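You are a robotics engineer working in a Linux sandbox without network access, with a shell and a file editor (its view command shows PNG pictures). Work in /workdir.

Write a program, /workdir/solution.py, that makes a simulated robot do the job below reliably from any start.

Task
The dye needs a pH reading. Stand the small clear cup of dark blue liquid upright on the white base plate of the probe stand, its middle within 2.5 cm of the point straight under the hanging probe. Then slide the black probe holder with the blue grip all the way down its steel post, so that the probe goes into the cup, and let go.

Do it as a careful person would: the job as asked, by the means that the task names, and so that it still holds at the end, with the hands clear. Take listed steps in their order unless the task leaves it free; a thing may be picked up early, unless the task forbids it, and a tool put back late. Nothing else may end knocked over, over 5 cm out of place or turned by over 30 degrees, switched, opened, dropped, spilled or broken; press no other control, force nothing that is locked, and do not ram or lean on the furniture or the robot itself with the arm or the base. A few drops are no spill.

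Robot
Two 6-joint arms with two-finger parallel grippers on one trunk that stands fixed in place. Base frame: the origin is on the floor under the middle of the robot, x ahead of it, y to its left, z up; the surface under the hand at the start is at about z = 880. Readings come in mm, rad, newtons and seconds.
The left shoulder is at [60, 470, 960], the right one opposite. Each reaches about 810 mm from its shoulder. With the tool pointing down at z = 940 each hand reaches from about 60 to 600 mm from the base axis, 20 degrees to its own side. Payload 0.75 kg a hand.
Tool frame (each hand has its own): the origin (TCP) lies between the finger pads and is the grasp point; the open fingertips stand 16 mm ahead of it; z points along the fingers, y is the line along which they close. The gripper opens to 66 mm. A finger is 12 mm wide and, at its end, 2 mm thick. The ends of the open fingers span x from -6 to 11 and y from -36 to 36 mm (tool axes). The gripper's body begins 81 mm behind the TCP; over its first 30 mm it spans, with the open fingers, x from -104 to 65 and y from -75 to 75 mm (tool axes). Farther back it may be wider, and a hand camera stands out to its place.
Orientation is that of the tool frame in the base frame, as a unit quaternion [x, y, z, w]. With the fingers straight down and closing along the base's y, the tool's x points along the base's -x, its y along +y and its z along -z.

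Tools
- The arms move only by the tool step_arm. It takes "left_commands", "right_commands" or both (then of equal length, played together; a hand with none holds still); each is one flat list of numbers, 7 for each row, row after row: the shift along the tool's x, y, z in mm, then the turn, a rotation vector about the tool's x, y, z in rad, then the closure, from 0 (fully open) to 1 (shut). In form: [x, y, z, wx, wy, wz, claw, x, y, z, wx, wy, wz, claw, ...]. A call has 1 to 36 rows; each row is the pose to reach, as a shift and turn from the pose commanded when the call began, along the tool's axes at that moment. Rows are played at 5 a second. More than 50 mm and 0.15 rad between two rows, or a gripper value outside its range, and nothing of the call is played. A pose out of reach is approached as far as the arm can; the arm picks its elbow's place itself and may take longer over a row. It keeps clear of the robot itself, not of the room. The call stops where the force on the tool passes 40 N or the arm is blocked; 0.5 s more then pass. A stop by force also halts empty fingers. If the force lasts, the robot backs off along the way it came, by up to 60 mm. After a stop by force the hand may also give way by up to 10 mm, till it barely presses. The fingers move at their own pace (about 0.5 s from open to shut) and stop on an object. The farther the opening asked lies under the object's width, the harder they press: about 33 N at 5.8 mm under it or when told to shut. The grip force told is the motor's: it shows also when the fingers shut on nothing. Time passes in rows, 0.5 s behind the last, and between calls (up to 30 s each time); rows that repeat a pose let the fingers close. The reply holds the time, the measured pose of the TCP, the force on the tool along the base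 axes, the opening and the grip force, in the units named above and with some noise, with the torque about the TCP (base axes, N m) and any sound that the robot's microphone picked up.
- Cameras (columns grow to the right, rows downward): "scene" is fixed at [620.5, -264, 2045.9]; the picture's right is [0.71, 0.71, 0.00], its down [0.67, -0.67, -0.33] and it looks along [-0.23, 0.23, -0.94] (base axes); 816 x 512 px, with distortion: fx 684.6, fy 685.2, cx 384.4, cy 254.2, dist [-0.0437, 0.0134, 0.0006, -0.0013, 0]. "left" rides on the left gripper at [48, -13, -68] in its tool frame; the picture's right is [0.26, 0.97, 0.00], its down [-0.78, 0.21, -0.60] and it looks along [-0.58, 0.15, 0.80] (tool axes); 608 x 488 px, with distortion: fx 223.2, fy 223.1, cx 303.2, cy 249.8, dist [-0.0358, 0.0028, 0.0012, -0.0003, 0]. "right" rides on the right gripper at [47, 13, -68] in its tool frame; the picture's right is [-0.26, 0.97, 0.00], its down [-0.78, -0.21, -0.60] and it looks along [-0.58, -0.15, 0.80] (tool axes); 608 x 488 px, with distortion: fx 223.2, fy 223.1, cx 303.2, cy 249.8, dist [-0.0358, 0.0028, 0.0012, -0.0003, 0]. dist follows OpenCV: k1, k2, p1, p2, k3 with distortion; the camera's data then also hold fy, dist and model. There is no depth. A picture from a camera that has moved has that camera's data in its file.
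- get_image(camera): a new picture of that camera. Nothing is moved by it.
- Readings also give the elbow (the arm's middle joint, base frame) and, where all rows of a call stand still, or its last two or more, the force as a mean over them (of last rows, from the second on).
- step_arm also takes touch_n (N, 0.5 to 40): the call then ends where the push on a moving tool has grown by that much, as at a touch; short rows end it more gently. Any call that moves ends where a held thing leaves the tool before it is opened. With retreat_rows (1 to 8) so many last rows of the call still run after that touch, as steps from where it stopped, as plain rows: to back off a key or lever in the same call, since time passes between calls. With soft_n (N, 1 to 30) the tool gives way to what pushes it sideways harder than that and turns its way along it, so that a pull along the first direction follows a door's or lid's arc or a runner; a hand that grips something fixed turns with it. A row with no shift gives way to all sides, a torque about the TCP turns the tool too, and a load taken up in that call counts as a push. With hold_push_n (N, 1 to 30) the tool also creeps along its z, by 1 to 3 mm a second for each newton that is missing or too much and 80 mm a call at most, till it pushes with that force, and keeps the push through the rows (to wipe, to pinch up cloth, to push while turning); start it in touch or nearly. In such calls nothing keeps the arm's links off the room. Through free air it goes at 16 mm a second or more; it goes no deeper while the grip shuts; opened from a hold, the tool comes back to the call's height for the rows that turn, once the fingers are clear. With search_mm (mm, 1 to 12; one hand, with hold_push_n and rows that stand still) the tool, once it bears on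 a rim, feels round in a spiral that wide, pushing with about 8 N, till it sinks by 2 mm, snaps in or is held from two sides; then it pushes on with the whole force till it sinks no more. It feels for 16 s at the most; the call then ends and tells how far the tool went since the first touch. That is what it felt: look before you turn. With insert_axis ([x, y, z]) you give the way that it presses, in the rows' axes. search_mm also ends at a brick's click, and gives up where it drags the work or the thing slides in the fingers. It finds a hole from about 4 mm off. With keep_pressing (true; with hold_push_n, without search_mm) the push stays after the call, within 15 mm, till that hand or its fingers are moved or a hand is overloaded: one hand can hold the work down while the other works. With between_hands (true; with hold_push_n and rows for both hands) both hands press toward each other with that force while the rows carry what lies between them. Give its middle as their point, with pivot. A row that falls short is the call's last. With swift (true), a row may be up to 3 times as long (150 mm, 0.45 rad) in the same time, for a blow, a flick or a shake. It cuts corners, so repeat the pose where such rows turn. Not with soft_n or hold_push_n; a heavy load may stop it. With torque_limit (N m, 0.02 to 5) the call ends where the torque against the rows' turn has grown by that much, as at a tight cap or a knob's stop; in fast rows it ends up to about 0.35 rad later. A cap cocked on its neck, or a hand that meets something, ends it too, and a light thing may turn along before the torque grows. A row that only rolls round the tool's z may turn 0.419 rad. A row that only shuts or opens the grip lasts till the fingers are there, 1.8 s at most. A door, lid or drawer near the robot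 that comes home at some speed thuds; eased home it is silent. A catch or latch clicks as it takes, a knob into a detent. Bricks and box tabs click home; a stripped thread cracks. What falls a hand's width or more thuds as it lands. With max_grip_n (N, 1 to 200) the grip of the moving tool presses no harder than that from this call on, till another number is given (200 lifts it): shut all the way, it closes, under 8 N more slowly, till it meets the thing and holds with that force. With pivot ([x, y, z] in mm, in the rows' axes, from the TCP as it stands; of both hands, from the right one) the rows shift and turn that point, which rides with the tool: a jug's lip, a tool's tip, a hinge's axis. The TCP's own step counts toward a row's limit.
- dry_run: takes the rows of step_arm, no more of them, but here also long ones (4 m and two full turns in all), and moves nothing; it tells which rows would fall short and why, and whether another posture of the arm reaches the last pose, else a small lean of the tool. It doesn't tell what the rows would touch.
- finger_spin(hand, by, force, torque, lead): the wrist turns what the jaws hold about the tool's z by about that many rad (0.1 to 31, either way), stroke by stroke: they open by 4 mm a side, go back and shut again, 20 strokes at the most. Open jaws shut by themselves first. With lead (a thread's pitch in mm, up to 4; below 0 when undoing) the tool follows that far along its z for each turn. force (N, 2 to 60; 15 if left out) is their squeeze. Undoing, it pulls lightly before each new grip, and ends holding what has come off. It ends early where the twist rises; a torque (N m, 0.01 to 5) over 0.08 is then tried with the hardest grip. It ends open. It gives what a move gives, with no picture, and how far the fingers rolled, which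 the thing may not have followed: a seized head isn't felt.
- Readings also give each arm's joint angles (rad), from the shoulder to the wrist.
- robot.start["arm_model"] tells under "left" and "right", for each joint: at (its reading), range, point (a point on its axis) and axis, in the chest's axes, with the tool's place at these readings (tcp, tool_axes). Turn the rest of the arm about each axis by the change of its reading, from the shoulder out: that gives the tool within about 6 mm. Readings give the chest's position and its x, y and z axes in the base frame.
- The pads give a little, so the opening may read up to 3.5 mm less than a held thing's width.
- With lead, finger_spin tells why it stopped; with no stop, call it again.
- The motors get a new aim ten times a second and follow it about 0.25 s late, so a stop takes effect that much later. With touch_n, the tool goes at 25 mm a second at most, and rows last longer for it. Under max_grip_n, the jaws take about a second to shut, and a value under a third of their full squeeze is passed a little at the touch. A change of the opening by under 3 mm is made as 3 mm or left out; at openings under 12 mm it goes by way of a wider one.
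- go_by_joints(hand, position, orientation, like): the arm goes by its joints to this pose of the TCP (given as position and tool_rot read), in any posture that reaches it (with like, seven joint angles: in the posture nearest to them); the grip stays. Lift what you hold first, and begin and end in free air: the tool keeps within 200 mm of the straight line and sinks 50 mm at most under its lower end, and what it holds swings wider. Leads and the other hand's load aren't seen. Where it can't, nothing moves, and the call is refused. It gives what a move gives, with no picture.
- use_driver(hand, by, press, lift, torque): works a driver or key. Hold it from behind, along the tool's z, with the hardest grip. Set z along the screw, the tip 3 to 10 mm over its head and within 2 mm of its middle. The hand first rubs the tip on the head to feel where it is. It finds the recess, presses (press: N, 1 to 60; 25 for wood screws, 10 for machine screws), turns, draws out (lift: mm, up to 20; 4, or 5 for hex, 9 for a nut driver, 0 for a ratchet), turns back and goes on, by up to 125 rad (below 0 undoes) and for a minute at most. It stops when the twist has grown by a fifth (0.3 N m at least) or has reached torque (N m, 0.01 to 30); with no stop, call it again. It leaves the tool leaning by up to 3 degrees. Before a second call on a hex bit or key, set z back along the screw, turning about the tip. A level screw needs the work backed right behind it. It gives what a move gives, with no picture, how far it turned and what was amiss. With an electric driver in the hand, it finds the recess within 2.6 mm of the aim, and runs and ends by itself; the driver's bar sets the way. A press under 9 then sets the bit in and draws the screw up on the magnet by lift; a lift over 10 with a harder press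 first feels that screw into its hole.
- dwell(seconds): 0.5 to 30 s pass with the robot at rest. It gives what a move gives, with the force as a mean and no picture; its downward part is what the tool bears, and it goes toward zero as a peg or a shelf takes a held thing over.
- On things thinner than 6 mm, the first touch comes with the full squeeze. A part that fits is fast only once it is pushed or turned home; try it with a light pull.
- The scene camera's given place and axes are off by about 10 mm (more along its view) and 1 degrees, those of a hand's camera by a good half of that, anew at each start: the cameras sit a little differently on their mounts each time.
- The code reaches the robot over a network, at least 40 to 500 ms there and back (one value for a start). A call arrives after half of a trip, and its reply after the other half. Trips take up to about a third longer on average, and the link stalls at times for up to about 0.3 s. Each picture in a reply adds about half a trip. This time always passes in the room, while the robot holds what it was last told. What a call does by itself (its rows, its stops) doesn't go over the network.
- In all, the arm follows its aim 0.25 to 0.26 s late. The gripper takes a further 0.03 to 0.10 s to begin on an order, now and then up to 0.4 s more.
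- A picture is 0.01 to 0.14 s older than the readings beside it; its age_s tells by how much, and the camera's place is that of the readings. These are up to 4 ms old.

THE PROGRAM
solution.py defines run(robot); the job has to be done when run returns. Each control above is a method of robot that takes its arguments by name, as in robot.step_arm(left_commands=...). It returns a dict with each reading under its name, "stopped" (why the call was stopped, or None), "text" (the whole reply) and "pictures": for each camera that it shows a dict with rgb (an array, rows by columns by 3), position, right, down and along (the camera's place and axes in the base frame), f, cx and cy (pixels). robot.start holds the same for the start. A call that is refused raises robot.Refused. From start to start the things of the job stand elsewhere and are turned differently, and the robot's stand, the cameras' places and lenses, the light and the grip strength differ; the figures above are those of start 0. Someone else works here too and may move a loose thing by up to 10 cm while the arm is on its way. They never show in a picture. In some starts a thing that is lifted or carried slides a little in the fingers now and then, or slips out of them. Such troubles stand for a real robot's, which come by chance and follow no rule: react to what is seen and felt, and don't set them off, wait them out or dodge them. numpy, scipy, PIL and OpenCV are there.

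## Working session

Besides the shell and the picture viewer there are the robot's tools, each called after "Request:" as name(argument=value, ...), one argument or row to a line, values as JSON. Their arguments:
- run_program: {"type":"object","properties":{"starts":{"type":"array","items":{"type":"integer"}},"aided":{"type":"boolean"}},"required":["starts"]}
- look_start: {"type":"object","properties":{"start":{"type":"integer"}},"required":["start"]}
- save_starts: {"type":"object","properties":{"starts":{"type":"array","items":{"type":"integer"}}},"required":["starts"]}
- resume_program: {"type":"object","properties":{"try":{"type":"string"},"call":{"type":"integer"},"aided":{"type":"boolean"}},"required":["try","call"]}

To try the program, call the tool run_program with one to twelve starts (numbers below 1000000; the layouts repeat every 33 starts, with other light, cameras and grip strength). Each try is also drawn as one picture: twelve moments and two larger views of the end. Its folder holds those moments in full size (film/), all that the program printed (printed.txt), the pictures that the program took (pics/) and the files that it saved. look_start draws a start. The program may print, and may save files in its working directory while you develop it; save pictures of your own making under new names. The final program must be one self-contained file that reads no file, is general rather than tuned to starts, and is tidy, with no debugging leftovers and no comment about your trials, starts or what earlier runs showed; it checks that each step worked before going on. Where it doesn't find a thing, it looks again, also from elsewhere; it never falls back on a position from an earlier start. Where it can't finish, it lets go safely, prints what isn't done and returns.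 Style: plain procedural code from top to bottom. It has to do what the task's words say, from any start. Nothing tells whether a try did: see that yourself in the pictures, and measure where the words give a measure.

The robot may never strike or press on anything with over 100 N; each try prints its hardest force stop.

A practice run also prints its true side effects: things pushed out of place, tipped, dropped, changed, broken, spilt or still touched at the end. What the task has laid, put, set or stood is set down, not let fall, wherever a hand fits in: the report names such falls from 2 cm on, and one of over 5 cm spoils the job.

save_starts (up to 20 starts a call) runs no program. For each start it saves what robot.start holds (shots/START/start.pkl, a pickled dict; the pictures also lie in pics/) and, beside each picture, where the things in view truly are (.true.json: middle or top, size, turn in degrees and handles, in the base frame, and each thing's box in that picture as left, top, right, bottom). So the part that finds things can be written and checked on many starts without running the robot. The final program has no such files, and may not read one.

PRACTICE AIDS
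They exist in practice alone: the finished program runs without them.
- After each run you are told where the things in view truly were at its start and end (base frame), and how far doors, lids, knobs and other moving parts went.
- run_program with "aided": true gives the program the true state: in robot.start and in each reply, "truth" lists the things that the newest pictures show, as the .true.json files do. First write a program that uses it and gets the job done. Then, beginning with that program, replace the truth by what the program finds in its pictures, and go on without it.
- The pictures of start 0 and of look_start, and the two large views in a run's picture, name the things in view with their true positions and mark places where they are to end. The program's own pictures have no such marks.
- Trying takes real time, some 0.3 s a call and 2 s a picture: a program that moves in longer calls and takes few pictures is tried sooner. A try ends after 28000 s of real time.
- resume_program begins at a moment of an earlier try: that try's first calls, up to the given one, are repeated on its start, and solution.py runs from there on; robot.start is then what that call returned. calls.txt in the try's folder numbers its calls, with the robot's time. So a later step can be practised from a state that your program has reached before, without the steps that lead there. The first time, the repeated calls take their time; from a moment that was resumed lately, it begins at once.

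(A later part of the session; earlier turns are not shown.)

Request:
run_program(
  starts=[1,2,3,4,7,9,15,20,21,23,28,32],
  aided=true,
)

```text
start 1: the program ran to its end; ended at 35 s after 31 calls; force stops 0; side effects: none; picture: runs/011_start1/film.png
truly, at the start (base frame, mm): sample cup middle [408.0, 133.0, 923.0], turned -83.0 degrees; pH meter stand top [566.0, 170.0, 892.0], turned -90.0 degrees; pH electrode arm middle [614.0, 165.0, 1174.0], slid to 0.0 (shut 0.0, open 122.0); buffer cup middle [416.0, 413.0, 923.0], turned -90.0 degrees; buffer bottle cap middle [466.0, 710.0, 1043.0], turned -90.0 degrees; flower food jug middle [496.0, -270.0, 950.0], turned -90.0 degrees; buffer bottle middle [466.0, 710.0, 964.0], turned -90.0 degrees; pH meter calibrate button middle [642.0, 479.0, 959.0], slid to -0.0 (shut 0.0, open 4.0); pH meter power switch middle [642.0, 551.0, 963.0], turned to 0.0 degrees (shut 0.0, open 90.0)
truly, at the end (base frame, mm): sample cup middle [408.0, 133.0, 923.0], turned -83.0 degrees; pH meter stand top [566.0, 170.0, 892.0], turned -90.0 degrees; pH electrode arm middle [614.0, 165.0, 1174.0], slid to 0.0 (shut 0.0, open 122.0); buffer cup middle [416.0, 413.0, 923.0], turned -90.0 degrees; flower food jug middle [496.0, -270.0, 950.0], turned -90.0 degrees; pH meter calibrate button middle [642.0, 479.0, 959.0], slid to -0.0 (shut 0.0, open 4.0)
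truly, parts that move: pH electrode arm slides from 0 (shut) to 122 (open) mm: 0 at the start, 0 to 0 on the way, 0 at the end; pH meter calibrate button slides from 0 (shut) to 4 (open) mm: -0 at the start, -0 to -0 on the way, -0 at the end; pH meter power switch turns from 0 (shut) to 90 (open) degrees: 0 at the start, 0 to 0 on the way, 0 at the end
[([1.0, 0.2, -8.0], 1.6)]
   cup [408.0, 133.0, 923.0] yaw -83.0 tilt 0 [880.0, 965.0]
move t 5.6 left [ 337.8  198.4 1042.2] [-42.3  47.1   2.6] F [2.0, -4.0, -5.6] T [0.24, 0.15, 0.01] w 66.0 g 0.0 stop None
      [([2.0, 0.2, -4.7], 1.0), ([0.7, -1.7, 0.7], 0.2)]
   cup [408.0, 133.0, 923.0] yaw -83.0 tilt 0 [880.0, 965.0]
move t 7.8 left [ 360.3  158.9 1012. ] [-41.8  47.    2.9] F [3.7, -2.6, -8.1] T [-0.27, -0.18, -0.07] w 66.0 g 0.1 stop None
      [([1.6, -0.1, -3.8], 0.5), ([-0.1, -0.5, 0.5], 0.3)]
   cup [408.0, 133.0, 923.0] yaw -83.0 tilt 0 [880.0, 965.0]
move t 9.5 left [ 315.6  176.7 1118.2] [-42.1  47.1   2.6] F [3.0, -0.9, -8.4] T [-0.25, -0.09, -0.05] w 66.0 g 0.0 stop None
      [([1.4, 0.3, 1.7], 0.3)]
move t 11.6 left [ 414.8  148.8 1089.7] [-7.6 46.8  3. ] F [-7.7, 12.2, -6.1] T [-0.23, 0.02, -0.16] w 66.0 g 0.1 stop None
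      [([-1.2, -1.2, -2.3], 0.4)]
   cup [408.0, 133.0, 923.0] yaw -83.0 tilt 0 [880.0, 965.0]
move t 14.0 left [ 446.1  148.2 1029.4] [-8.5 46.6  2.1] F [0.6, 0.0, -8.7] T [-0.07, -0.13, -0.1] w 66.0 g 0.0 stop None
      [([-0.8, -0.8, -6.6], 0.5), ([0.1, -1.8, -2.6], 0.6)]
   cup [408.0, 133.0, 923.0] yaw -83.0 tilt 0 [880.0, 965.0]
fingers t 16.1 left [ 446.6  148.3 1032. ] [-8.6 46.9  1.9] F [3.0, -5.4, -5.6] T [0.26, 0.04, 0.19] w 6.4 g 0.1 stop None
move t 19.4 left [ 450.4   50.2 1031.2] [-7.6 47.2  3. ] F [0.1, 0.7, -7.7] T [-0.24, 0.02, -0.19] w 6.4 g 0.1 stop None
      [([-0.7, 0.2, -6.8], 1.1), ([0.5, 0.6, -10.4], 1.0), ([-0.6, 0.2, 4.2], 0.4)]
   cup [408.0, 133.0, 923.0] yaw -83.0 tilt 0 [880.0, 965.0]
fingers t 21.5 left [ 450.2   49.6 1034. ] [-7.6 47.6  3.1] F [1.0, 0.2, -6.0] T [-0.24, -0.01, -0.21] w 66.0 g 0.0 stop None
move t 23.6 left [ 373.4  194.  1163.7] [-20.1  60.2  -0.8] F [6.6, -12.2, 5.8] T [0.25, 0.07, 0.27] w 66.0 g 0.0 stop None
      [([-2.6, 4.0, 1.7], 0.8)]
   cup [408.0, 133.0, 923.0] yaw -83.0 tilt 0 [880.0, 965.0]
   cup [408.0, 133.0, 923.0] yaw -83.0 tilt 0 [880.0, 965.0]
move t 31.6 left [ 525.   117.7 1183.8] [  0.1  89.8 -90.2] F [3.1, -0.6, -8.2] T [0.01, 0.0, -0.39] w 66.0 g 0.0 stop None
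      [([3.2, -4.8, -7.7], 1.1), ([2.2, -3.1, -8.2], 0.8), ([0.6, -1.4, -2.9], 0.6), ([-1.0, -0.3, 1.8], 0.2)]
   cup [408.0, 133.0, 923.0] yaw -83.0 tilt 0 [880.0, 965.0]
move t 34.6 left [ 454.6  119.  1067.8] [  0.1  90.1 -90.2] F [1.8, -0.5, 4.6] T [-0.03, 0.29, -0.25] w 66.0 g 0.1 stop None
      [([-1.4, 1.0, 0.8], 0.3)]
   cup [408.0, 133.0, 923.0] yaw -83.0 tilt 0 [880.0, 965.0]

start 2: the program ran to its end; ended at 32 s after 28 calls; force stops 0; side effects: none; picture: runs/011_start2/film.png
truly, at the start (base frame, mm): sample cup middle [482.0, -63.0, 923.0], turned 39.0 degrees; pH meter stand top [566.0, 170.0, 892.0], turned -90.0 degrees; pH electrode arm middle [614.0, 165.0, 1174.0], slid to 0.0 (shut 0.0, open 122.0); buffer bottle cap middle [466.0, 710.0, 1043.0], turned -90.0 degrees; buffer cup middle [483.0, 370.0, 923.0], turned -90.0 degrees; flower food jug middle [496.0, -270.0, 950.0], turned -90.0 degrees; buffer bottle middle [466.0, 710.0, 964.0], turned -90.0 degrees; pH meter calibrate button middle [642.0, 479.0, 959.0], slid to -0.0 (shut 0.0, open 4.0); pH meter power switch middle [642.0, 551.0, 963.0], turned to 0.0 degrees (shut 0.0, open 90.0)
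truly, at the end (base frame, mm): sample cup middle [482.0, -63.0, 923.0], turned 39.0 degrees; pH meter stand top [566.0, 170.0, 892.0], turned -90.0 degrees; pH electrode arm middle [614.0, 165.0, 1174.0], slid to 0.0 (shut 0.0, open 122.0); buffer cup middle [483.0, 370.0, 923.0], turned -90.0 degrees; flower food jug middle [496.0, -270.0, 950.0], turned -90.0 degrees; pH meter calibrate button middle [642.0, 479.0, 959.0], slid to -0.0 (shut 0.0, open 4.0)
truly, parts that move: pH electrode arm slides from 0 (shut) to 122 (open) mm: 0 at the start, 0 to 0 on the way, 0 at the end; pH meter calibrate button slides from 0 (shut) to 4 (open) mm: -0 at the start, -0 to -0 on the way, -0 at the end; pH meter power switch turns from 0 (shut) to 90 (open) degrees: 0 at the start, 0 to 0 on the way, 0 at the end
.1  46.4   2.8] F [0.1, -1.9, -8.9] T [-0.28, -0.32, -0.03] w 66.1 g 0.0 stop None
      [([-0.7, -2.5, -11.9], 1.3), ([-1.2, -3.5, -5.9], 0.8)]
   cup [482.0, -63.0, 923.0] yaw 39.0 tilt 0 [880.0, 965.0]
move t 6.0 left [ 423.2   12.2 1041.4] [-49.1  47.    3. ] F [-9.1, 12.2, -3.1] T [0.36, 0.35, 0.05] w 66.1 g 0.1 stop None
      [([2.6, -0.6, -0.1], 0.5)]
   cup [482.0, -63.0, 923.0] yaw 39.0 tilt 0 [880.0, 965.0]
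move t 8.9 left [ 438.3  -31.  1009.2] [-49.9  46.8   2.7] F [13.8, -18.1, 1.2] T [0.13, 0.0, 0.01] w 66.1 g 0.1 stop None
      [([2.7, -1.8, 2.0], 0.5), ([1.5, -2.6, -0.6], 0.2), ([-0.0, -0.5, -2.3], 0.3)]
   cup [482.0, -63.0, 923.0] yaw 39.0 tilt 0 [880.0, 965.0]
move t 10.6 left [ 393.9   -5.9 1121.3] [-49.3  47.5   2.8] F [0.9, -0.9, -8.4] T [-0.36, -0.12, -0.09] w 66.1 g 0.2 stop None
      [([-0.8, 1.8, 4.8], 0.6)]
move t 12.9 left [ 415.   154.5 1095.6] [-7.8 47.1  2.6] F [9.3, -13.1, 3.4] T [-0.33, -0.06, -0.29] w 66.1 g 0.0 stop None
      [([-1.0, 4.5, 3.6], 0.5)]
   cup [482.0, -63.0, 923.0] yaw 39.0 tilt 0 [880.0, 965.0]
move t 14.3 left [ 446.5  153.  1032.8] [-7.9 47.2  2.5] F [0.2, -2.7, 7.0] T [0.22, 0.24, 0.27] w 66.1 g 0.0 stop None
      [([0.5, 3.0, 0.8], 0.5)]
   cup [482.0, -63.0, 923.0] yaw 39.0 tilt 0 [880.0, 965.0]
fingers t 16.4 left [ 447.2  153.4 1030.6] [-8.  47.2  2.3] F [0.3, -1.5, 5.0] T [0.12, 0.19, 0.18] w 6.5 g 0.0 stop None
move t 17.8 left [ 449.8   49.  1029.7] [-7.6 46.8  3.3] F [-8.2, 17.2, -5.0] T [-0.17, -0.19, -0.27] w 6.5 g 0.0 stop None
      [([-1.2, -1.0, 2.7], 0.5)]
   cup [482.0, -63.0, 923.0] yaw 39.0 tilt 0 [880.0, 965.0]
fingers t 19.9 left [ 450.1   47.9 1030.9] [-7.5 47.   3.2] F [-2.3, 3.1, 3.1] T [0.14, 0.2, 0.17] w 65.4 g 0.1 stop None
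move t 21.9 left [ 372.4  193.9 1167.3] [-20.5  60.5  -0.8] F [6.0, -11.0, 5.7] T [0.29, 0.04, 0.26] w 65.4 g 0.0 stop None
      [([-3.6, 3.9, 5.3], 0.8)]
   cup [482.0, -63.0, 923.0] yaw 39.0 tilt 0 [880.0, 965.0]
   cup [482.0, -63.0, 923.0] yaw 39.0 tilt 0 [880.0, 965.0]
move t 29.0 left [ 525.5  118.6 1182. ] [  0.   89.5 -90. ] F [10.5, -17.5, 1.4] T [0.05, -0.17, 0.4] w 65.4 g 0.1 stop None
      [([1.8, -4.0, -8.8], 1.0), ([2.6, -3.6, -10.3], 0.7), ([-0.5, 0.6, 0.0], 0.5)]
   cup [482.0, -63.0, 923.0] yaw 39.0 tilt 0 [880.0, 965.0]
move t 31.6 left [ 455.8  117.5 1069.3] [  0.5  90.2 -90.1] F [2.6, -0.9, 5.5] T [-0.05, 0.38, -0.3] w 65.4 g 0.1 stop None
      [([-0.2, -0.5, 2.3], 0.5)]
   cup [482.0, -63.0, 923.0] yaw 39.0 tilt 0 [880.0, 965.0]

start 3: the program ran to its end; ended at 40 s after 27 calls; force stops 0; side effects: none; picture: runs/011_start3/film.png
truly, at the start (base frame, mm): sample cup middle [513.0, -34.0, 923.0], turned 71.0 degrees; pH meter stand top [566.0, 120.0, 892.0], turned -90.0 degrees; pH electrode arm middle [614.0, 115.0, 1174.0], slid to 0.0 (shut 0.0, open 122.0); buffer bottle cap middle [466.0, 660.0, 1043.0], turned -90.0 degrees; buffer bottle middle [466.0, 660.0, 964.0], turned -90.0 degrees; flower food jug middle [496.0, -320.0, 950.0], turned -90.0 degrees; buffer cup middle [504.0, 320.0, 923.0], turned -90.0 degrees; pH meter power switch middle [642.0, 501.0, 963.0], turned to 0.0 degrees (shut 0.0, open 90.0); pH meter calibrate button middle [642.0, 429.0, 959.0], slid to -0.0 (shut 0.0, open 4.0)
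truly, at the end (base frame, mm): sample cup middle [513.0, -34.0, 923.0], turned 71.0 degrees; pH meter stand top [566.0, 120.0, 892.0], turned -90.0 degrees; pH electrode arm middle [614.0, 115.0, 1174.0], slid to 0.0 (shut 0.0, open 122.0); buffer cup middle [504.0, 320.0, 923.0], turned -90.0 degrees; flower food jug middle [496.0, -320.0, 950.0], turned -90.0 degrees; pH meter calibrate button middle [642.0, 429.0, 959.0], slid to -0.0 (shut 0.0, open 4.0)
truly, parts that move: pH electrode arm slides from 0 (shut) to 122 (open) mm: 0 at the start, 0 to 0 on the way, 0 at the end; pH meter power switch turns from 0 (shut) to 90 (open) degrees: 0 at the start, 0 to 0 on the way, 0 at the end; pH meter calibrate button slides from 0 (shut) to 4 (open) mm: -0 at the start, -0 to -0 on the way, -0 at the end
2. ] [-45.7  46.1   3.2] F [-9.4, 12.7, -5.0] T [0.13, 0.29, 0.08] w 66.1 g 0.0 stop None
      [([0.1, -2.0, -9.5], 1.0)]
   cup [513.0, -34.0, 923.0] yaw 71.0 tilt 0 [880.0, 965.0]
move t 7.9 left [ 446.9   38.3 1040.4] [-45.4  46.9   3.3] F [14.3, -16.4, 2.9] T [0.2, 0.28, 0.04] w 66.1 g 0.0 stop None
      [([-0.5, -2.4, -9.4], 1.1), ([0.7, -0.5, -8.0], 1.3), ([-0.1, 0.5, -1.1], 0.6)]
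   cup [513.0, -34.0, 923.0] yaw 71.0 tilt 0 [880.0, 965.0]
move t 9.8 left [ 467.    -3.3 1010.3] [-45.8  46.7   2.9] F [-11.7, 17.3, -4.2] T [-0.31, -0.17, 0.0] w 66.1 g 0.0 stop None
      [([-0.4, 1.0, -1.2], 0.4)]
   cup [513.0, -34.0, 923.0] yaw 71.0 tilt 0 [880.0, 965.0]
move t 12.3 left [ 421.4   15.2 1118.6] [-45.7  46.9   3. ] F [0.4, 0.3, -9.2] T [-0.25, -0.13, -0.06] w 66.1 g 0.0 stop None
      [([-1.0, -0.6, 2.1], 0.4)]
move t 14.8 left [ 413.9  101.5 1093.8] [-7.9 47.2  2.7] F [11.0, -16.1, 3.9] T [-0.26, -0.03, -0.19] w 66.1 g 0.1 stop None
      [([-2.1, 1.5, 1.8], 0.3)]
   cup [513.0, -34.0, 923.0] yaw 71.0 tilt 0 [880.0, 965.0]
move t 16.9 left [ 445.8   99.4 1031.7] [-8.5 46.7  2.7] F [1.1, -3.8, 6.8] T [0.17, 0.23, 0.21] w 66.1 g 0.2 stop None
      [([-0.2, -0.6, -0.3], 0.4)]
   cup [513.0, -34.0, 923.0] yaw 71.0 tilt 0 [880.0, 965.0]
fingers t 19.6 left [ 446.4   99.8 1029.8] [-8.3 46.9  2.8] F [-0.6, -1.8, 4.7] T [0.3, -0.01, 0.22] w 5.2 g 0.1 stop None
move t 21.3 left [4.4870e+02 1.0000e-01 1.0298e+03] [-7.7 46.7  2.8] F [-10.2, 20.7, -6.1] T [-0.14, -0.17, -0.18] w 5.2 g 0.0 stop None
      [([-2.3, 0.1, 2.8], 0.5)]
   cup [513.0, -34.0, 923.0] yaw 71.0 tilt 0 [880.0, 965.0]
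fingers t 24.0 left [ 448.5   -1.4 1029.7] [-7.8 46.6  2.9] F [-6.9, 12.7, -1.2] T [0.2, 0.01, 0.21] w 65.7 g 0.1 stop None
move t 26.5 left [ 372.2  142.  1168.1] [-20.1  60.6  -0.7] F [5.8, -14.3, 6.0] T [0.26, 0.01, 0.25] w 65.7 g 0.0 stop None
      [([-3.8, 2.0, 6.1], 0.8)]
   cup [513.0, -34.0, 923.0] yaw 71.0 tilt 0 [880.0, 965.0]
   cup [513.0, -34.0, 923.0] yaw 71.0 tilt 0 [880.0, 965.0]
move t 35.6 left [ 525.9   67.5 1181.2] [  0.1  90.  -90.3] F [12.3, -21.7, 3.3] T [-0.04, 0.1, 0.35] w 65.7 g 0.0 stop None
      [([2.4, -5.0, -9.2], 1.1), ([2.4, -2.9, -10.8], 1.2), ([-0.1, -0.5, -0.8], 0.4)]
   cup [513.0, -34.0, 923.0] yaw 71.0 tilt 0 [880.0, 965.0]
move t 38.9 left [ 456.2   70.1 1069.3] [  0.5  90.6 -90.1] F [3.1, -3.3, 6.4] T [-0.01, 0.3, -0.26] w 65.7 g 0.0 stop None
      [([0.2, 2.1, 2.3], 0.8)]
   cup [513.0, -34.0, 923.0] yaw 71.0 tilt 0 [880.0, 965.0]

start 4: the program ran to its end; ended at 38 s after 32 calls; force stops 0; side effects: none; picture: runs/011_start4/film.png
truly, at the start (base frame, mm): sample cup middle [426.0, -195.0, 923.0], turned -155.0 degrees; pH meter stand top [566.0, 120.0, 892.0], turned -90.0 degrees; pH electrode arm middle [614.0, 115.0, 1174.0], slid to 0.0 (shut 0.0, open 122.0); buffer bottle middle [466.0, 660.0, 964.0], turned -90.0 degrees; flower food jug middle [496.0, -320.0, 950.0], turned -90.0 degrees; buffer cup middle [416.0, 193.0, 923.0], turned -90.0 degrees; pH meter power switch middle [642.0, 501.0, 963.0], turned to 0.0 degrees (shut 0.0, open 90.0); pH meter calibrate button middle [642.0, 429.0, 959.0], slid to -0.0 (shut 0.0, open 4.0)
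truly, at the end (base frame, mm): sample cup middle [426.0, -195.0, 923.0], turned -155.0 degrees; pH meter stand top [566.0, 120.0, 892.0], turned -90.0 degrees; pH electrode arm middle [614.0, 115.0, 1174.0], slid to 0.0 (shut 0.0, open 122.0); buffer cup middle [416.0, 193.0, 923.0], turned -90.0 degrees; flower food jug middle [496.0, -320.0, 950.0], turned -90.0 degrees; pH meter calibrate button middle [642.0, 429.0, 959.0], slid to -0.0 (shut 0.0, open 4.0)
truly, parts that move: pH electrode arm slides from 0 (shut) to 122 (open) mm: 0 at the start, 0 to 0 on the way, 0 at the end; pH meter power switch turns from 0 (shut) to 90 (open) degrees: 0 at the start, 0 to 0 on the way, 0 at the end; pH meter calibrate button slides from 0 (shut) to 4 (open) mm: -0 at the start, -0 to -0 on the way, -0 at the end
 T [0.33, -0.25, 0.0] w 65.9 g 0.2 stop None
      [([1.4, 1.8, -7.4], 1.0), ([1.8, 1.7, 0.1], 0.4)]
   cup [426.0, -195.0, 923.0] yaw -155.0 tilt 0 [880.0, 965.0]
move t 7.4 right [ 380.1 -211.5 1053.9] [33.9 35.3 -3.7] F [12.2, 8.0, 2.7] T [0.27, -0.16, 0.03] w 65.9 g 0.1 stop None
      [([3.6, 1.6, 1.8], 0.2), ([1.6, 1.5, 1.6], 0.3)]
   cup [426.0, -195.0, 923.0] yaw -155.0 tilt 0 [880.0, 965.0]
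move t 8.8 right [ 328.8 -228.6 1119.3] [34.  35.5 -3.6] F [2.8, 0.4, -9.3] T [0.29, -0.17, 0.12] w 65.9 g 0.1 stop None
      [([-1.7, -4.5, 2.0], 0.4)]
move t 11.3 right [ 299.4 -470.1 1160.4] [ 4.  20.2  3.9] F [-6.7, 1.5, -10.7] T [-0.07, -0.41, -0.04] w 65.9 g 0.1 stop None
      [([-0.6, -0.1, 0.4], 1.4)]
move t 15.7 left [ 415.    96.6 1089.4] [-7.6 47.1  3.3] F [-1.3, 2.3, -8.9] T [-0.2, -0.22, -0.21] w 65.9 g 0.0 stop None
      [([-2.2, -1.9, -11.9], 1.1), ([-1.0, -3.4, -2.6], 0.4)]
   cup [426.0, -195.0, 923.0] yaw -155.0 tilt 0 [880.0, 965.0]
move t 19.0 left [ 447.5   98.5 1035.4] [-9.2 47.4  2.1] F [-0.2, 1.2, -7.7] T [0.25, 0.17, 0.25] w 65.9 g 0.1 stop None
      [([4.7, -0.2, -2.4], 0.4), ([0.6, 4.2, -3.7], 1.0), ([1.5, -1.5, 3.4], 0.9)]
   cup [426.0, -195.0, 923.0] yaw -155.0 tilt 0 [880.0, 965.0]
fingers t 20.9 left [ 448.1   96.8 1039.5] [-9.7 47.8  1.5] F [-0.7, 2.7, -8.1] T [-0.16, -0.14, -0.29] w 6.3 g 0.0 stop None
move t 23.2 left [ 450.3   -2.7 1024.9] [-8.4 47.2  2.6] F [8.1, -16.9, 0.6] T [0.18, 0.23, 0.22] w 6.3 g 0.2 stop None
      [([-3.4, -1.0, -7.7], 1.4), ([-0.7, -2.7, -2.1], 0.3)]
   cup [426.0, -195.0, 923.0] yaw -155.0 tilt 0 [880.0, 965.0]
fingers t 25.3 left [ 451.2   -2.4 1027.1] [-8.6 47.6  2.3] F [11.7, -24.6, 4.2] T [0.23, 0.2, 0.2] w 65.9 g 0.1 stop None
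move t 27.6 left [ 375.5  139.2 1165.2] [-20.3  59.6  -0.1] F [5.4, -13.5, 7.5] T [0.24, 0.06, 0.3] w 65.9 g 0.1 stop None
      [([-0.5, -0.8, 3.2], 0.5)]
   cup [426.0, -195.0, 923.0] yaw -155.0 tilt 0 [880.0, 965.0]
   cup [426.0, -195.0, 923.0] yaw -155.0 tilt 0 [880.0, 965.0]
move t 34.7 left [ 525.9   67.5 1182.3] [  0.1  90.1 -90. ] F [12.4, -20.3, 3.4] T [-0.06, 0.07, 0.34] w 65.9 g 0.1 stop None
      [([1.5, -4.9, -9.4], 1.4), ([1.9, -2.5, -8.9], 1.0), ([-0.1, -0.5, 0.3], 0.2)]
   cup [426.0, -195.0, 923.0] yaw -155.0 tilt 0 [880.0, 965.0]
move t 37.4 left [ 455.3   70.7 1066.4] [  0.2  90.6 -89.7] F [3.7, -3.9, 5.2] T [-0.03, 0.3, -0.27] w 65.9 g 0.2 stop None
      [([-0.7, 2.7, -0.6], 0.7)]
   cup [426.0, -195.0, 923.0] yaw -155.0 tilt 0 [880.0, 965.0]

start 7: the program ran to its end; ended at 37 s after 27 calls; force stops 0; side effects: none; picture: runs/011_start7/film.png
truly, at the start (base frame, mm): sample cup middle [399.0, -68.0, 923.0], turned -158.0 degrees; pH meter stand top [566.0, 170.0, 892.0], turned -90.0 degrees; pH electrode arm middle [614.0, 165.0, 1174.0], slid to 0.0 (shut 0.0, open 122.0); buffer bottle cap middle [466.0, 710.0, 1043.0], turned -90.0 degrees; flower food jug middle [496.0, -270.0, 950.0], turned -90.0 degrees; buffer bottle middle [466.0, 710.0, 964.0], turned -90.0 degrees; buffer cup middle [416.0, 216.0, 923.0], turned -90.0 degrees; pH meter calibrate button middle [642.0, 479.0, 959.0], slid to -0.0 (shut 0.0, open 4.0); pH meter power switch middle [642.0, 551.0, 963.0], turned to 0.0 degrees (shut 0.0, open 90.0)
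truly, at the end (base frame, mm): sample cup middle [399.0, -68.0, 923.0], turned -158.0 degrees; pH meter stand top [566.0, 170.0, 892.0], turned -90.0 degrees; pH electrode arm middle [614.0, 165.0, 1174.0], slid to 0.0 (shut 0.0, open 122.0); buffer cup middle [416.0, 216.0, 923.0], turned -90.0 degrees; flower food jug middle [496.0, -270.0, 950.0], turned -90.0 degrees; pH meter calibrate button middle [642.0, 479.0, 959.0], slid to -0.0 (shut 0.0, open 4.0)
truly, parts that move: pH electrode arm slides from 0 (shut) to 122 (open) mm: 0 at the start, 0 to 0 on the way, 0 at the end; pH meter calibrate button slides from 0 (shut) to 4 (open) mm: -0 at the start, -0 to -0 on the way, -0 at the end; pH meter power switch turns from 0 (shut) to 90 (open) degrees: 0 at the start, 0 to 0 on the way, 0 at the end
3] [-55.8  47.1   3.2] F [-0.1, -1.9, -8.8] T [-0.07, -0.14, -0.03] w 66.0 g 0.1 stop None
      [([0.6, -1.8, -10.6], 1.3), ([2.0, -4.5, -2.2], 0.4)]
   cup [399.0, -68.0, 923.0] yaw -158.0 tilt 0 [880.0, 965.0]
move t 6.6 left [ 347.3   14.4 1040. ] [-55.6  47.1   2.8] F [-7.2, 13.5, -3.0] T [0.32, 0.26, 0.02] w 66.0 g 0.1 stop None
      [([1.3, 0.4, -1.5], 0.3)]
   cup [399.0, -68.0, 923.0] yaw -158.0 tilt 0 [880.0, 965.0]
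move t 8.2 left [ 359.   -33.1 1010.1] [-55.6  47.2   2.7] F [-6.6, 13.6, -1.7] T [0.38, 0.3, 0.06] w 66.0 g 0.1 stop None
      [([-0.0, -2.0, -1.4], 0.4)]
   cup [399.0, -68.0, 923.0] yaw -158.0 tilt 0 [880.0, 965.0]
move t 10.5 left [ 317.3   -3.5 1117.4] [-55.7  47.    2.7] F [0.8, 1.7, -8.2] T [-0.33, -0.06, -0.07] w 66.0 g 0.1 stop None
      [([-0.8, 0.1, 0.9], 0.2)]
move t 13.4 left [ 416.2  150.1 1088.4] [-7.6 46.6  3.3] F [1.9, -1.3, 4.2] T [-0.35, -0.09, -0.26] w 66.0 g 0.0 stop None
      [([0.2, 0.1, -3.6], 0.6)]
   cup [399.0, -68.0, 923.0] yaw -158.0 tilt 0 [880.0, 965.0]
move t 15.2 left [ 447.2  149.5 1029.3] [-8.1 46.4  2.9] F [1.0, -2.6, 7.6] T [0.23, 0.21, 0.29] w 66.0 g 0.0 stop None
      [([1.2, -0.5, -2.7], 0.6)]
   cup [399.0, -68.0, 923.0] yaw -158.0 tilt 0 [880.0, 965.0]
fingers t 17.6 left [ 447.8  149.7 1027.5] [-8.  46.8  3.1] F [-0.9, -2.9, 5.0] T [0.27, 0.16, 0.3] w 5.1 g 0.0 stop None
move t 19.2 left [ 450.7   49.5 1026.2] [-7.5 46.6  3.5] F [-8.6, 16.0, -4.4] T [-0.19, -0.21, -0.25] w 5.1 g 0.0 stop None
      [([-0.3, -0.5, -0.8], 0.7)]
   cup [399.0, -68.0, 923.0] yaw -158.0 tilt 0 [880.0, 965.0]
fingers t 21.6 left [ 450.8   47.7 1025.6] [-7.4 46.3  3.3] F [-3.6, 4.9, 2.0] T [0.36, 0.07, 0.24] w 66.0 g 0.1 stop None
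move t 24.2 left [ 372.9  193.8 1166.2] [-20.4  60.6  -0.1] F [7.6, -11.6, 6.7] T [0.11, 0.1, 0.08] w 66.0 g 0.0 stop None
      [([-3.1, 3.8, 4.2], 0.7)]
   cup [399.0, -68.0, 923.0] yaw -158.0 tilt 0 [880.0, 965.0]
   cup [399.0, -68.0, 923.0] yaw -158.0 tilt 0 [880.0, 965.0]
move t 33.4 left [ 526.2  119.3 1184.6] [  0.3  90.3 -90.2] F [13.4, -16.5, 2.5] T [-0.1, 0.19, -0.44] w 66.0 g 0.1 stop None
      [([3.2, -4.2, -9.0], 1.3), ([1.6, -1.8, -9.1], 1.1), ([-0.2, -2.5, 4.3], 0.7), ([0.2, 1.3, 2.6], 0.4)]
   cup [399.0, -68.0, 923.0] yaw -158.0 tilt 0 [880.0, 965.0]
move t 36.7 left [ 456.2  117.2 1068. ] [ -0.   90.2 -89.8] F [1.9, -3.1, 6.1] T [-0.03, 0.38, -0.27] w 66.0 g 0.1 stop None
      [([0.2, -0.8, 1.0], 0.3)]
   cup [399.0, -68.0, 923.0] yaw -158.0 tilt 0 [880.0, 965.0]

start 9: the program ran to its end; ended at 31 s after 28 calls; force stops 0; side effects: none; picture: runs/011_start9/film.png
truly, at the start (base frame, mm): sample cup middle [515.0, 45.0, 923.0], turned 93.0 degrees; pH meter stand top [566.0, 220.0, 892.0], turned -90.0 degrees; pH electrode arm middle [614.0, 215.0, 1174.0], slid to 0.0 (shut 0.0, open 122.0); buffer cup middle [532.0, 420.0, 923.0], turned -90.0 degrees; buffer bottle cap middle [466.0, 760.0, 1043.0], turned -90.0 degrees; flower food jug middle [496.0, -220.0, 950.0], turned -90.0 degrees; buffer bottle middle [466.0, 760.0, 964.0], turned -90.0 degrees; pH meter calibrate button middle [642.0, 529.0, 959.0], slid to -0.0 (shut 0.0, open 4.0); pH meter power switch middle [642.0, 601.0, 963.0], turned to 0.0 degrees (shut 0.0, open 90.0)
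truly, at the end (base frame, mm): sample cup middle [515.0, 45.0, 923.0], turned 93.0 degrees; pH meter stand top [566.0, 220.0, 892.0], turned -90.0 degrees; pH electrode arm middle [614.0, 215.0, 1174.0], slid to 0.0 (shut 0.0, open 122.0); buffer cup middle [532.0, 420.0, 923.0], turned -90.0 degrees; flower food jug middle [496.0, -220.0, 950.0], turned -90.0 degrees; pH meter calibrate button middle [642.0, 529.0, 959.0], slid to -0.0 (shut 0.0, open 4.0)
truly, parts that move: pH electrode arm slides from 0 (shut) to 122 (open) mm: 0 at the start, 0 to 0 on the way, 0 at the end; pH meter calibrate button slides from 0 (shut) to 4 (open) mm: -0 at the start, -0 to -0 on the way, -0 at the end; pH meter power switch turns from 0 (shut) to 90 (open) degrees: 0 at the start, 0 to 0 on the way, 0 at the end
9] [-40.5  46.    4.1] F [-10.4, 9.2, -6.3] T [0.36, 0.24, 0.04] w 66.0 g 0.1 stop None
      [([1.2, 0.3, -7.6], 1.5)]
   cup [515.0, 45.0, 923.0] yaw 93.0 tilt 0 [880.0, 965.0]
move t 6.4 left [ 440.5  111.1 1039.3] [-41.1  46.7   2.5] F [10.2, -9.8, -0.4] T [-0.1, -0.18, -0.04] w 66.0 g 0.2 stop None
      [([2.0, -0.7, -7.4], 0.6), ([2.1, -1.8, -5.2], 1.1), ([-2.4, 0.3, -2.2], 0.4)]
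   cup [515.0, 45.0, 923.0] yaw 93.0 tilt 0 [880.0, 965.0]
move t 7.5 left [ 467.2   67.8 1011.4] [-40.9  47.1   2.9] F [-10.8, 12.9, -1.6] T [0.29, 0.39, 0.07] w 66.0 g 0.0 stop None
      [([0.2, -2.8, -0.1], 0.2)]
   cup [515.0, 45.0, 923.0] yaw 93.0 tilt 0 [880.0, 965.0]
move t 9.2 left [ 420.3   87.3 1119.4] [-40.9  47.1   2.9] F [-0.1, 1.5, -9.2] T [-0.32, -0.17, -0.05] w 66.0 g 0.1 stop None
      [([-0.1, 0.6, 2.9], 0.2)]
move t 11.2 left [ 414.6  200.3 1094.5] [-8.  47.2  2.6] F [10.6, -12.0, 3.2] T [-0.34, -0.1, -0.25] w 66.0 g 0.0 stop None
      [([-1.4, 0.3, 2.5], 0.3)]
   cup [515.0, 45.0, 923.0] yaw 93.0 tilt 0 [880.0, 965.0]
move t 12.5 left [ 445.8  200.  1031.7] [-8.3 47.1  2.5] F [1.0, -3.3, 6.8] T [0.19, 0.25, 0.26] w 66.0 g 0.0 stop None
      [([-0.2, 0.0, -0.3], 0.2)]
   cup [515.0, 45.0, 923.0] yaw 93.0 tilt 0 [880.0, 965.0]
fingers t 14.4 left [ 446.   199.9 1028.7] [-8.3 46.9  2.5] F [-3.7, 4.6, 0.2] T [-0.19, -0.2, -0.28] w 5.9 g 0.1 stop None
move t 15.8 left [ 451.8  100.1 1028.2] [-7.5 47.3  2.6] F [-9.0, 15.5, -4.6] T [-0.28, -0.02, -0.28] w 5.9 g 0.1 stop None
      [([0.8, 0.1, 1.2], 0.8)]
   cup [515.0, 45.0, 923.0] yaw 93.0 tilt 0 [880.0, 965.0]
fingers t 18.8 left [ 451.9  100.1 1028.6] [-7.  47.2  3. ] F [-5.2, 8.5, -4.4] T [-0.24, -0.24, -0.32] w 65.9 g 0.0 stop None
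move t 20.9 left [ 373.2  242.6 1164.4] [-20.5  60.9  -0.6] F [7.0, -11.4, 7.5] T [0.29, 0.12, 0.23] w 65.9 g 0.2 stop None
      [([-2.8, 2.6, 2.4], 1.1)]
   cup [515.0, 45.0, 923.0] yaw 93.0 tilt 0 [880.0, 965.0]
   cup [515.0, 45.0, 923.0] yaw 93.0 tilt 0 [880.0, 965.0]
move t 28.1 left [ 526.9  168.2 1183.5] [  0.1  90.2 -90.1] F [-12.8, 12.0, -4.8] T [-0.13, 0.02, 0.44] w 65.9 g 0.1 stop None
      [([2.7, -5.7, -6.6], 0.9), ([2.1, -2.2, -9.0], 1.2), ([-0.1, 3.4, 0.1], 0.9), ([0.9, 0.2, 1.5], 0.3)]
   cup [515.0, 45.0, 923.0] yaw 93.0 tilt 0 [880.0, 965.0]
move t 30.8 left [ 456.7  167.8 1067.2] [  0.5  90.3 -89.9] F [3.0, -2.8, 7.4] T [-0.06, 0.44, -0.29] w 65.9 g 0.0 stop None
      [([0.7, -0.2, 0.2], 0.6)]
   cup [515.0, 45.0, 923.0] yaw 93.0 tilt 0 [880.0, 965.0]

start 15: the program ran to its end; ended at 36 s after 30 calls; force stops 0; side effects: none; picture: runs/011_start15/film.png
truly, at the start (base frame, mm): sample cup middle [399.0, 73.0, 923.0], turned 11.0 degrees; pH meter stand top [616.0, 220.0, 892.0], turned -90.0 degrees; pH electrode arm middle [664.0, 215.0, 1174.0], slid to 0.0 (shut 0.0, open 122.0); buffer cup middle [413.0, 420.0, 923.0], turned -90.0 degrees; flower food jug middle [546.0, -220.0, 950.0], turned -90.0 degrees; buffer bottle middle [516.0, 760.0, 964.0], turned -90.0 degrees; pH meter calibrate button middle [692.0, 529.0, 959.0], slid to -0.0 (shut 0.0, open 4.0)
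truly, at the end (base frame, mm): sample cup middle [399.0, 73.0, 923.0], turned 11.0 degrees; pH meter stand top [616.0, 220.0, 892.0], turned -90.0 degrees; pH electrode arm middle [664.0, 215.0, 1174.0], slid to 0.0 (shut 0.0, open 122.0); buffer cup middle [413.0, 420.0, 923.0], turned -90.0 degrees; flower food jug middle [546.0, -220.0, 950.0], turned -90.0 degrees; pH meter calibrate button middle [692.0, 529.0, 959.0], slid to -0.0 (shut 0.0, open 4.0)
truly, parts that move: pH electrode arm slides from 0 (shut) to 122 (open) mm: 0 at the start, 0 to 0 on the way, 0 at the end; pH meter calibrate button slides from 0 (shut) to 4 (open) mm: -0 at the start, -0 to -0 on the way, -0 at the end; pH meter power switch turns from 0 (shut) to 90 (open) degrees: 0 at the start, 0 to 0 on the way, 0 at the end
.25, 0.02] w 66.1 g 0.1 stop None
      [([-0.5, 0.1, -9.6], 1.9)]
   cup [399.0, 73.0, 923.0] yaw 11.0 tilt 0 [880.0, 965.0]
move t 5.1 left [ 334.9  144.5 1037.3] [-47.8  46.3   2.3] F [-6.9, 8.9, -2.9] T [0.31, 0.28, 0.04] w 66.1 g 0.1 stop None
      [([0.1, -2.0, -4.2], 0.8)]
   cup [399.0, 73.0, 923.0] yaw 11.0 tilt 0 [880.0, 965.0]
move t 10.1 left [ 355.3  102.1 1015.4] [-47.7  47.8   3. ] F [1.2, 0.7, -7.1] T [0.21, 0.25, 0.07] w 66.1 g 0.0 stop None
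      [([1.1, -2.0, -5.7], 0.4), ([-1.8, 0.7, -5.6], 1.2), ([1.4, -1.0, 4.4], 1.1), ([-0.5, 1.9, -6.6], 1.1), ([1.2, -1.7, 3.9], 0.9)]
   cup [399.0, 73.0, 923.0] yaw 11.0 tilt 0 [880.0, 965.0]
move t 11.9 left [ 309.3  125.8 1119.7] [-47.2  47.5   2.6] F [1.4, -0.8, -8.5] T [-0.28, -0.06, -0.09] w 66.1 g 0.0 stop None
      [([-0.4, 0.8, 3.2], 0.7)]
move t 14.2 left [ 467.3  199.1 1089.2] [-7.9 47.   3. ] F [-10.3, 9.6, -6.4] T [-0.27, -0.09, -0.24] w 66.1 g 0.1 stop None
      [([1.3, -0.9, -2.8], 0.2)]
   cup [399.0, 73.0, 923.0] yaw 11.0 tilt 0 [880.0, 965.0]
move t 16.8 left [ 497.9  200.8 1031.1] [-7.9 47.1  3.3] F [0.3, -0.2, -8.3] T [-0.35, -0.12, -0.2] w 66.1 g 0.0 stop None
      [([-0.3, -0.7, -7.0], 0.7), ([1.9, 0.8, -0.9], 0.5)]
   cup [399.0, 73.0, 923.0] yaw 11.0 tilt 0 [880.0, 965.0]
fingers t 19.0 left [ 498.6  201.1 1033.4] [-7.8 47.2  3.6] F [1.0, -1.7, -7.4] T [-0.1, -0.09, -0.14] w 5.5 g 0.0 stop None
move t 20.5 left [ 500.1   99.1 1022.5] [-7.8 46.7  2.6] F [-11.1, 14.1, -3.9] T [-0.16, -0.19, -0.26] w 5.5 g 0.0 stop None
      [([-0.9, -0.9, -4.5], 0.6)]
   cup [399.0, 73.0, 923.0] yaw 11.0 tilt 0 [880.0, 965.0]
fingers t 22.7 left [ 500.5   98.4 1022.4] [-7.8 46.7  2.3] F [-5.0, 8.9, -1.8] T [-0.22, 0.0, -0.17] w 65.8 g 0.1 stop None
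move t 25.1 left [ 423.2  241.6 1164.4] [-20.6  60.7  -0.4] F [7.5, -9.9, 6.3] T [0.25, 0.26, 0.22] w 65.8 g 0.1 stop None
      [([-2.8, 1.6, 2.4], 0.9)]
   cup [399.0, 73.0, 923.0] yaw 11.0 tilt 0 [880.0, 965.0]
   cup [399.0, 73.0, 923.0] yaw 11.0 tilt 0 [880.0, 965.0]
move t 32.1 left [ 575.8  169.1 1182.8] [  0.5  90.5 -90. ] F [15.5, -11.4, 1.9] T [-0.05, 0.2, -0.34] w 65.8 g 0.0 stop None
      [([3.3, -4.8, -8.3], 1.1), ([3.4, -2.6, -7.9], 0.8), ([-0.2, 1.1, 0.8], 0.6)]
   cup [399.0, 73.0, 923.0] yaw 11.0 tilt 0 [880.0, 965.0]
move t 35.2 left [ 506.9  168.7 1067.3] [  0.3  90.6 -89.8] F [3.3, -0.6, 5.6] T [-0.04, 0.38, -0.23] w 65.8 g 0.1 stop None
      [([0.9, 0.7, 0.3], 0.7)]
   cup [399.0, 73.0, 923.0] yaw 11.0 tilt 0 [880.0, 965.0]

start 20: the program ran to its end; ended at 38 s after 28 calls; force stops 0; side effects: none; picture: runs/011_start20/film.png
truly, at the start (base frame, mm): sample cup middle [336.0, -116.0, 923.0], turned 155.0 degrees; pH meter stand top [566.0, 170.0, 892.0], turned -90.0 degrees; pH electrode arm middle [614.0, 165.0, 1174.0], slid to 0.0 (shut 0.0, open 122.0); buffer cup middle [335.0, 370.0, 923.0], turned -90.0 degrees; buffer bottle cap middle [466.0, 710.0, 1043.0], turned -90.0 degrees; flower food jug middle [496.0, -270.0, 950.0], turned -90.0 degrees; buffer bottle middle [466.0, 710.0, 964.0], turned -90.0 degrees; pH meter calibrate button middle [642.0, 479.0, 959.0], slid to -0.0 (shut 0.0, open 4.0); pH meter power switch middle [642.0, 551.0, 963.0], turned to 0.0 degrees (shut 0.0, open 90.0)
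truly, at the end (base frame, mm): sample cup middle [336.0, -116.0, 923.0], turned 155.0 degrees; pH meter stand top [566.0, 170.0, 892.0], turned -90.0 degrees; pH electrode arm middle [614.0, 165.0, 1174.0], slid to 0.0 (shut 0.0, open 122.0); buffer cup middle [335.0, 370.0, 923.0], turned -90.0 degrees; flower food jug middle [496.0, -270.0, 950.0], turned -90.0 degrees; pH meter calibrate button middle [642.0, 479.0, 959.0], slid to -0.0 (shut 0.0, open 4.0)
truly, parts that move: pH electrode arm slides from 0 (shut) to 122 (open) mm: 0 at the start, 0 to 0 on the way, 0 at the end; pH meter calibrate button slides from 0 (shut) to 4 (open) mm: -0 at the start, -0 to -0 on the way, -0 at the end; pH meter power switch turns from 0 (shut) to 90 (open) degrees: 0 at the start, 0 to 0 on the way, 0 at the end
1.2, -4.4] T [0.41, 0.06, 0.05] w 66.0 g 0.0 stop None
      [([0.9, -1.9, -7.3], 1.3)]
   cup [336.0, -116.0, 923.0] yaw 155.0 tilt 0 [880.0, 965.0]
move t 7.6 left [ 295.1  -29.2 1044.3] [-62.7  47.3   2.9] F [0.2, -3.6, -6.2] T [0.46, 0.1, 0.02] w 66.0 g 0.0 stop None
      [([-0.4, -2.9, -7.8], 0.8), ([-0.7, 0.3, -13.2], 1.8), ([1.7, -1.0, 2.8], 0.3)]
   cup [336.0, -116.0, 923.0] yaw 155.0 tilt 0 [880.0, 965.0]
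move t 10.1 left [ 300.8  -76.1 1011.8] [-62.7  47.1   2.9] F [-5.3, 14.8, -2.7] T [-0.34, -0.16, -0.06] w 66.0 g 0.0 stop None
      [([1.5, -1.0, 2.6], 0.8), ([-0.0, -1.6, 0.3], 0.2)]
   cup [336.0, -116.0, 923.0] yaw 155.0 tilt 0 [880.0, 965.0]
move t 12.4 left [ 263.4  -43.2 1118.6] [-62.7  47.2   2.8] F [2.4, -2.1, -7.2] T [-0.31, -0.01, -0.03] w 66.0 g 0.1 stop None
      [([-0.2, -0.9, 2.1], 0.2)]
move t 15.4 left [ 414.9  149.8 1094.1] [-8.6 46.7  1.9] F [-7.2, 12.2, -5.2] T [-0.32, -0.02, -0.27] w 66.0 g 0.2 stop None
      [([-1.1, -0.2, 2.1], 0.7)]
   cup [336.0, -116.0, 923.0] yaw 155.0 tilt 0 [880.0, 965.0]
move t 17.2 left [ 445.   151.5 1030.2] [-7.8 47.1  2.9] F [-0.3, -0.5, 5.8] T [0.17, 0.21, 0.28] w 66.0 g 0.0 stop None
      [([-1.0, 1.5, -1.8], 0.3)]
   cup [336.0, -116.0, 923.0] yaw 155.0 tilt 0 [880.0, 965.0]
fingers t 19.6 left [ 445.8  151.7 1028.4] [-7.9 47.2  2.7] F [-1.5, 1.6, 3.4] T [-0.08, 0.08, 0.02] w 5.0 g 0.0 stop None
move t 21.2 left [ 451.5   51.5 1028.5] [-7.6 47.   3. ] F [-8.5, 15.1, -3.2] T [-0.21, -0.19, -0.22] w 5.0 g 0.0 stop None
      [([0.5, 1.5, 1.5], 0.4)]
   cup [336.0, -116.0, 923.0] yaw 155.0 tilt 0 [880.0, 965.0]
fingers t 24.4 left [ 451.6   50.6 1028.7] [-7.6 46.9  3.3] F [-1.2, 3.4, -2.3] T [-0.27, -0.05, -0.23] w 66.0 g 0.0 stop None
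move t 26.6 left [ 373.4  190.3 1163.8] [-20.5  60.2  -0.7] F [5.8, -11.3, 6.8] T [0.2, 0.08, 0.22] w 66.0 g 0.1 stop None
      [([-2.6, 0.3, 1.8], 0.6)]
   cup [336.0, -116.0, 923.0] yaw 155.0 tilt 0 [880.0, 965.0]
   cup [336.0, -116.0, 923.0] yaw 155.0 tilt 0 [880.0, 965.0]
move t 34.6 left [ 527.3  119.7 1182.7] [  0.6  90.3 -90. ] F [12.9, -15.6, 0.9] T [-0.06, 0.19, -0.37] w 66.0 g 0.1 stop None
      [([0.8, -3.8, -10.4], 1.1), ([3.3, -3.7, -5.2], 0.5), ([1.3, 1.7, 0.7], 0.7)]
   cup [336.0, -116.0, 923.0] yaw 155.0 tilt 0 [880.0, 965.0]
move t 37.8 left [ 456.5  119.7 1069.2] [  0.5  90.3 -89.9] F [1.9, 0.1, 5.9] T [-0.06, 0.38, -0.26] w 66.0 g 0.0 stop None
      [([0.5, 1.7, 2.2], 0.6)]
   cup [336.0, -116.0, 923.0] yaw 155.0 tilt 0 [880.0, 965.0]

start 21: the program ran to its end; ended at 30 s after 29 calls; force stops 0; side effects: none; picture: runs/011_start21/film.png
truly, at the start (base frame, mm): sample cup middle [447.0, -11.0, 923.0], turned 0.0 degrees; pH meter stand top [566.0, 220.0, 892.0], turned -90.0 degrees; pH electrode arm middle [614.0, 215.0, 1174.0], slid to 0.0 (shut 0.0, open 122.0); buffer cup middle [416.0, 450.0, 923.0], turned -90.0 degrees; buffer bottle cap middle [466.0, 760.0, 1043.0], turned -90.0 degrees; flower food jug middle [496.0, -220.0, 950.0], turned -90.0 degrees; buffer bottle middle [466.0, 760.0, 964.0], turned -90.0 degrees; pH meter calibrate button middle [642.0, 529.0, 959.0], slid to -0.0 (shut 0.0, open 4.0); pH meter power switch middle [642.0, 601.0, 963.0], turned to 0.0 degrees (shut 0.0, open 90.0)
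truly, at the end (base frame, mm): sample cup middle [447.0, -11.0, 923.0], turned 0.0 degrees; pH meter stand top [566.0, 220.0, 892.0], turned -90.0 degrees; pH electrode arm middle [614.0, 215.0, 1174.0], slid to 0.0 (shut 0.0, open 122.0); buffer cup middle [416.0, 450.0, 923.0], turned -90.0 degrees; flower food jug middle [496.0, -220.0, 950.0], turned -90.0 degrees; pH meter calibrate button middle [642.0, 529.0, 959.0], slid to -0.0 (shut 0.0, open 4.0)
truly, parts that move: pH electrode arm slides from 0 (shut) to 122 (open) mm: 0 at the start, 0 to 0 on the way, 0 at the end; pH meter calibrate button slides from 0 (shut) to 4 (open) mm: -0 at the start, -0 to -0 on the way, -0 at the end; pH meter power switch turns from 0 (shut) to 90 (open) degrees: 0 at the start, 0 to 0 on the way, 0 at the end
[-7.8, 10.2, -4.6] T [0.22, 0.29, 0.09] w 66.0 g 0.1 stop None
      [([-0.1, -2.9, -7.8], 1.6)]
   cup [447.0, -11.0, 923.0] yaw 0.0 tilt 0 [880.0, 965.0]
move t 5.5 left [ 385.    63.6 1036.8] [-49.6  46.2   1.8] F [1.7, 1.4, -8.5] T [-0.33, -0.15, -0.02] w 66.0 g 0.1 stop None
      [([-0.2, -2.2, -9.8], 1.0), ([0.0, -0.7, -4.7], 1.1)]
   cup [447.0, -11.0, 923.0] yaw 0.0 tilt 0 [880.0, 965.0]
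move t 7.3 left [ 402.6   19.2 1011. ] [-49.6  46.6   2.6] F [0.6, -0.2, -9.5] T [-0.24, -0.3, -0.09] w 66.0 g 0.1 stop None
      [([-2.0, -2.1, -2.7], 0.4), ([-0.5, -1.9, -0.5], 0.5)]
   cup [447.0, -11.0, 923.0] yaw 0.0 tilt 0 [880.0, 965.0]
move t 8.8 left [ 360.9   44.4 1118.2] [-49.2  47.4   3. ] F [-0.1, 1.3, -7.9] T [-0.28, -0.13, -0.09] w 66.0 g 0.0 stop None
      [([1.6, 0.8, 1.7], 0.5)]
move t 11.2 left [ 413.   202.1 1094.6] [-8.1 47.   2.6] F [9.7, -11.4, 3.1] T [-0.3, -0.09, -0.24] w 66.0 g 0.1 stop None
      [([-3.0, 2.1, 2.6], 0.2)]
   cup [447.0, -11.0, 923.0] yaw 0.0 tilt 0 [880.0, 965.0]
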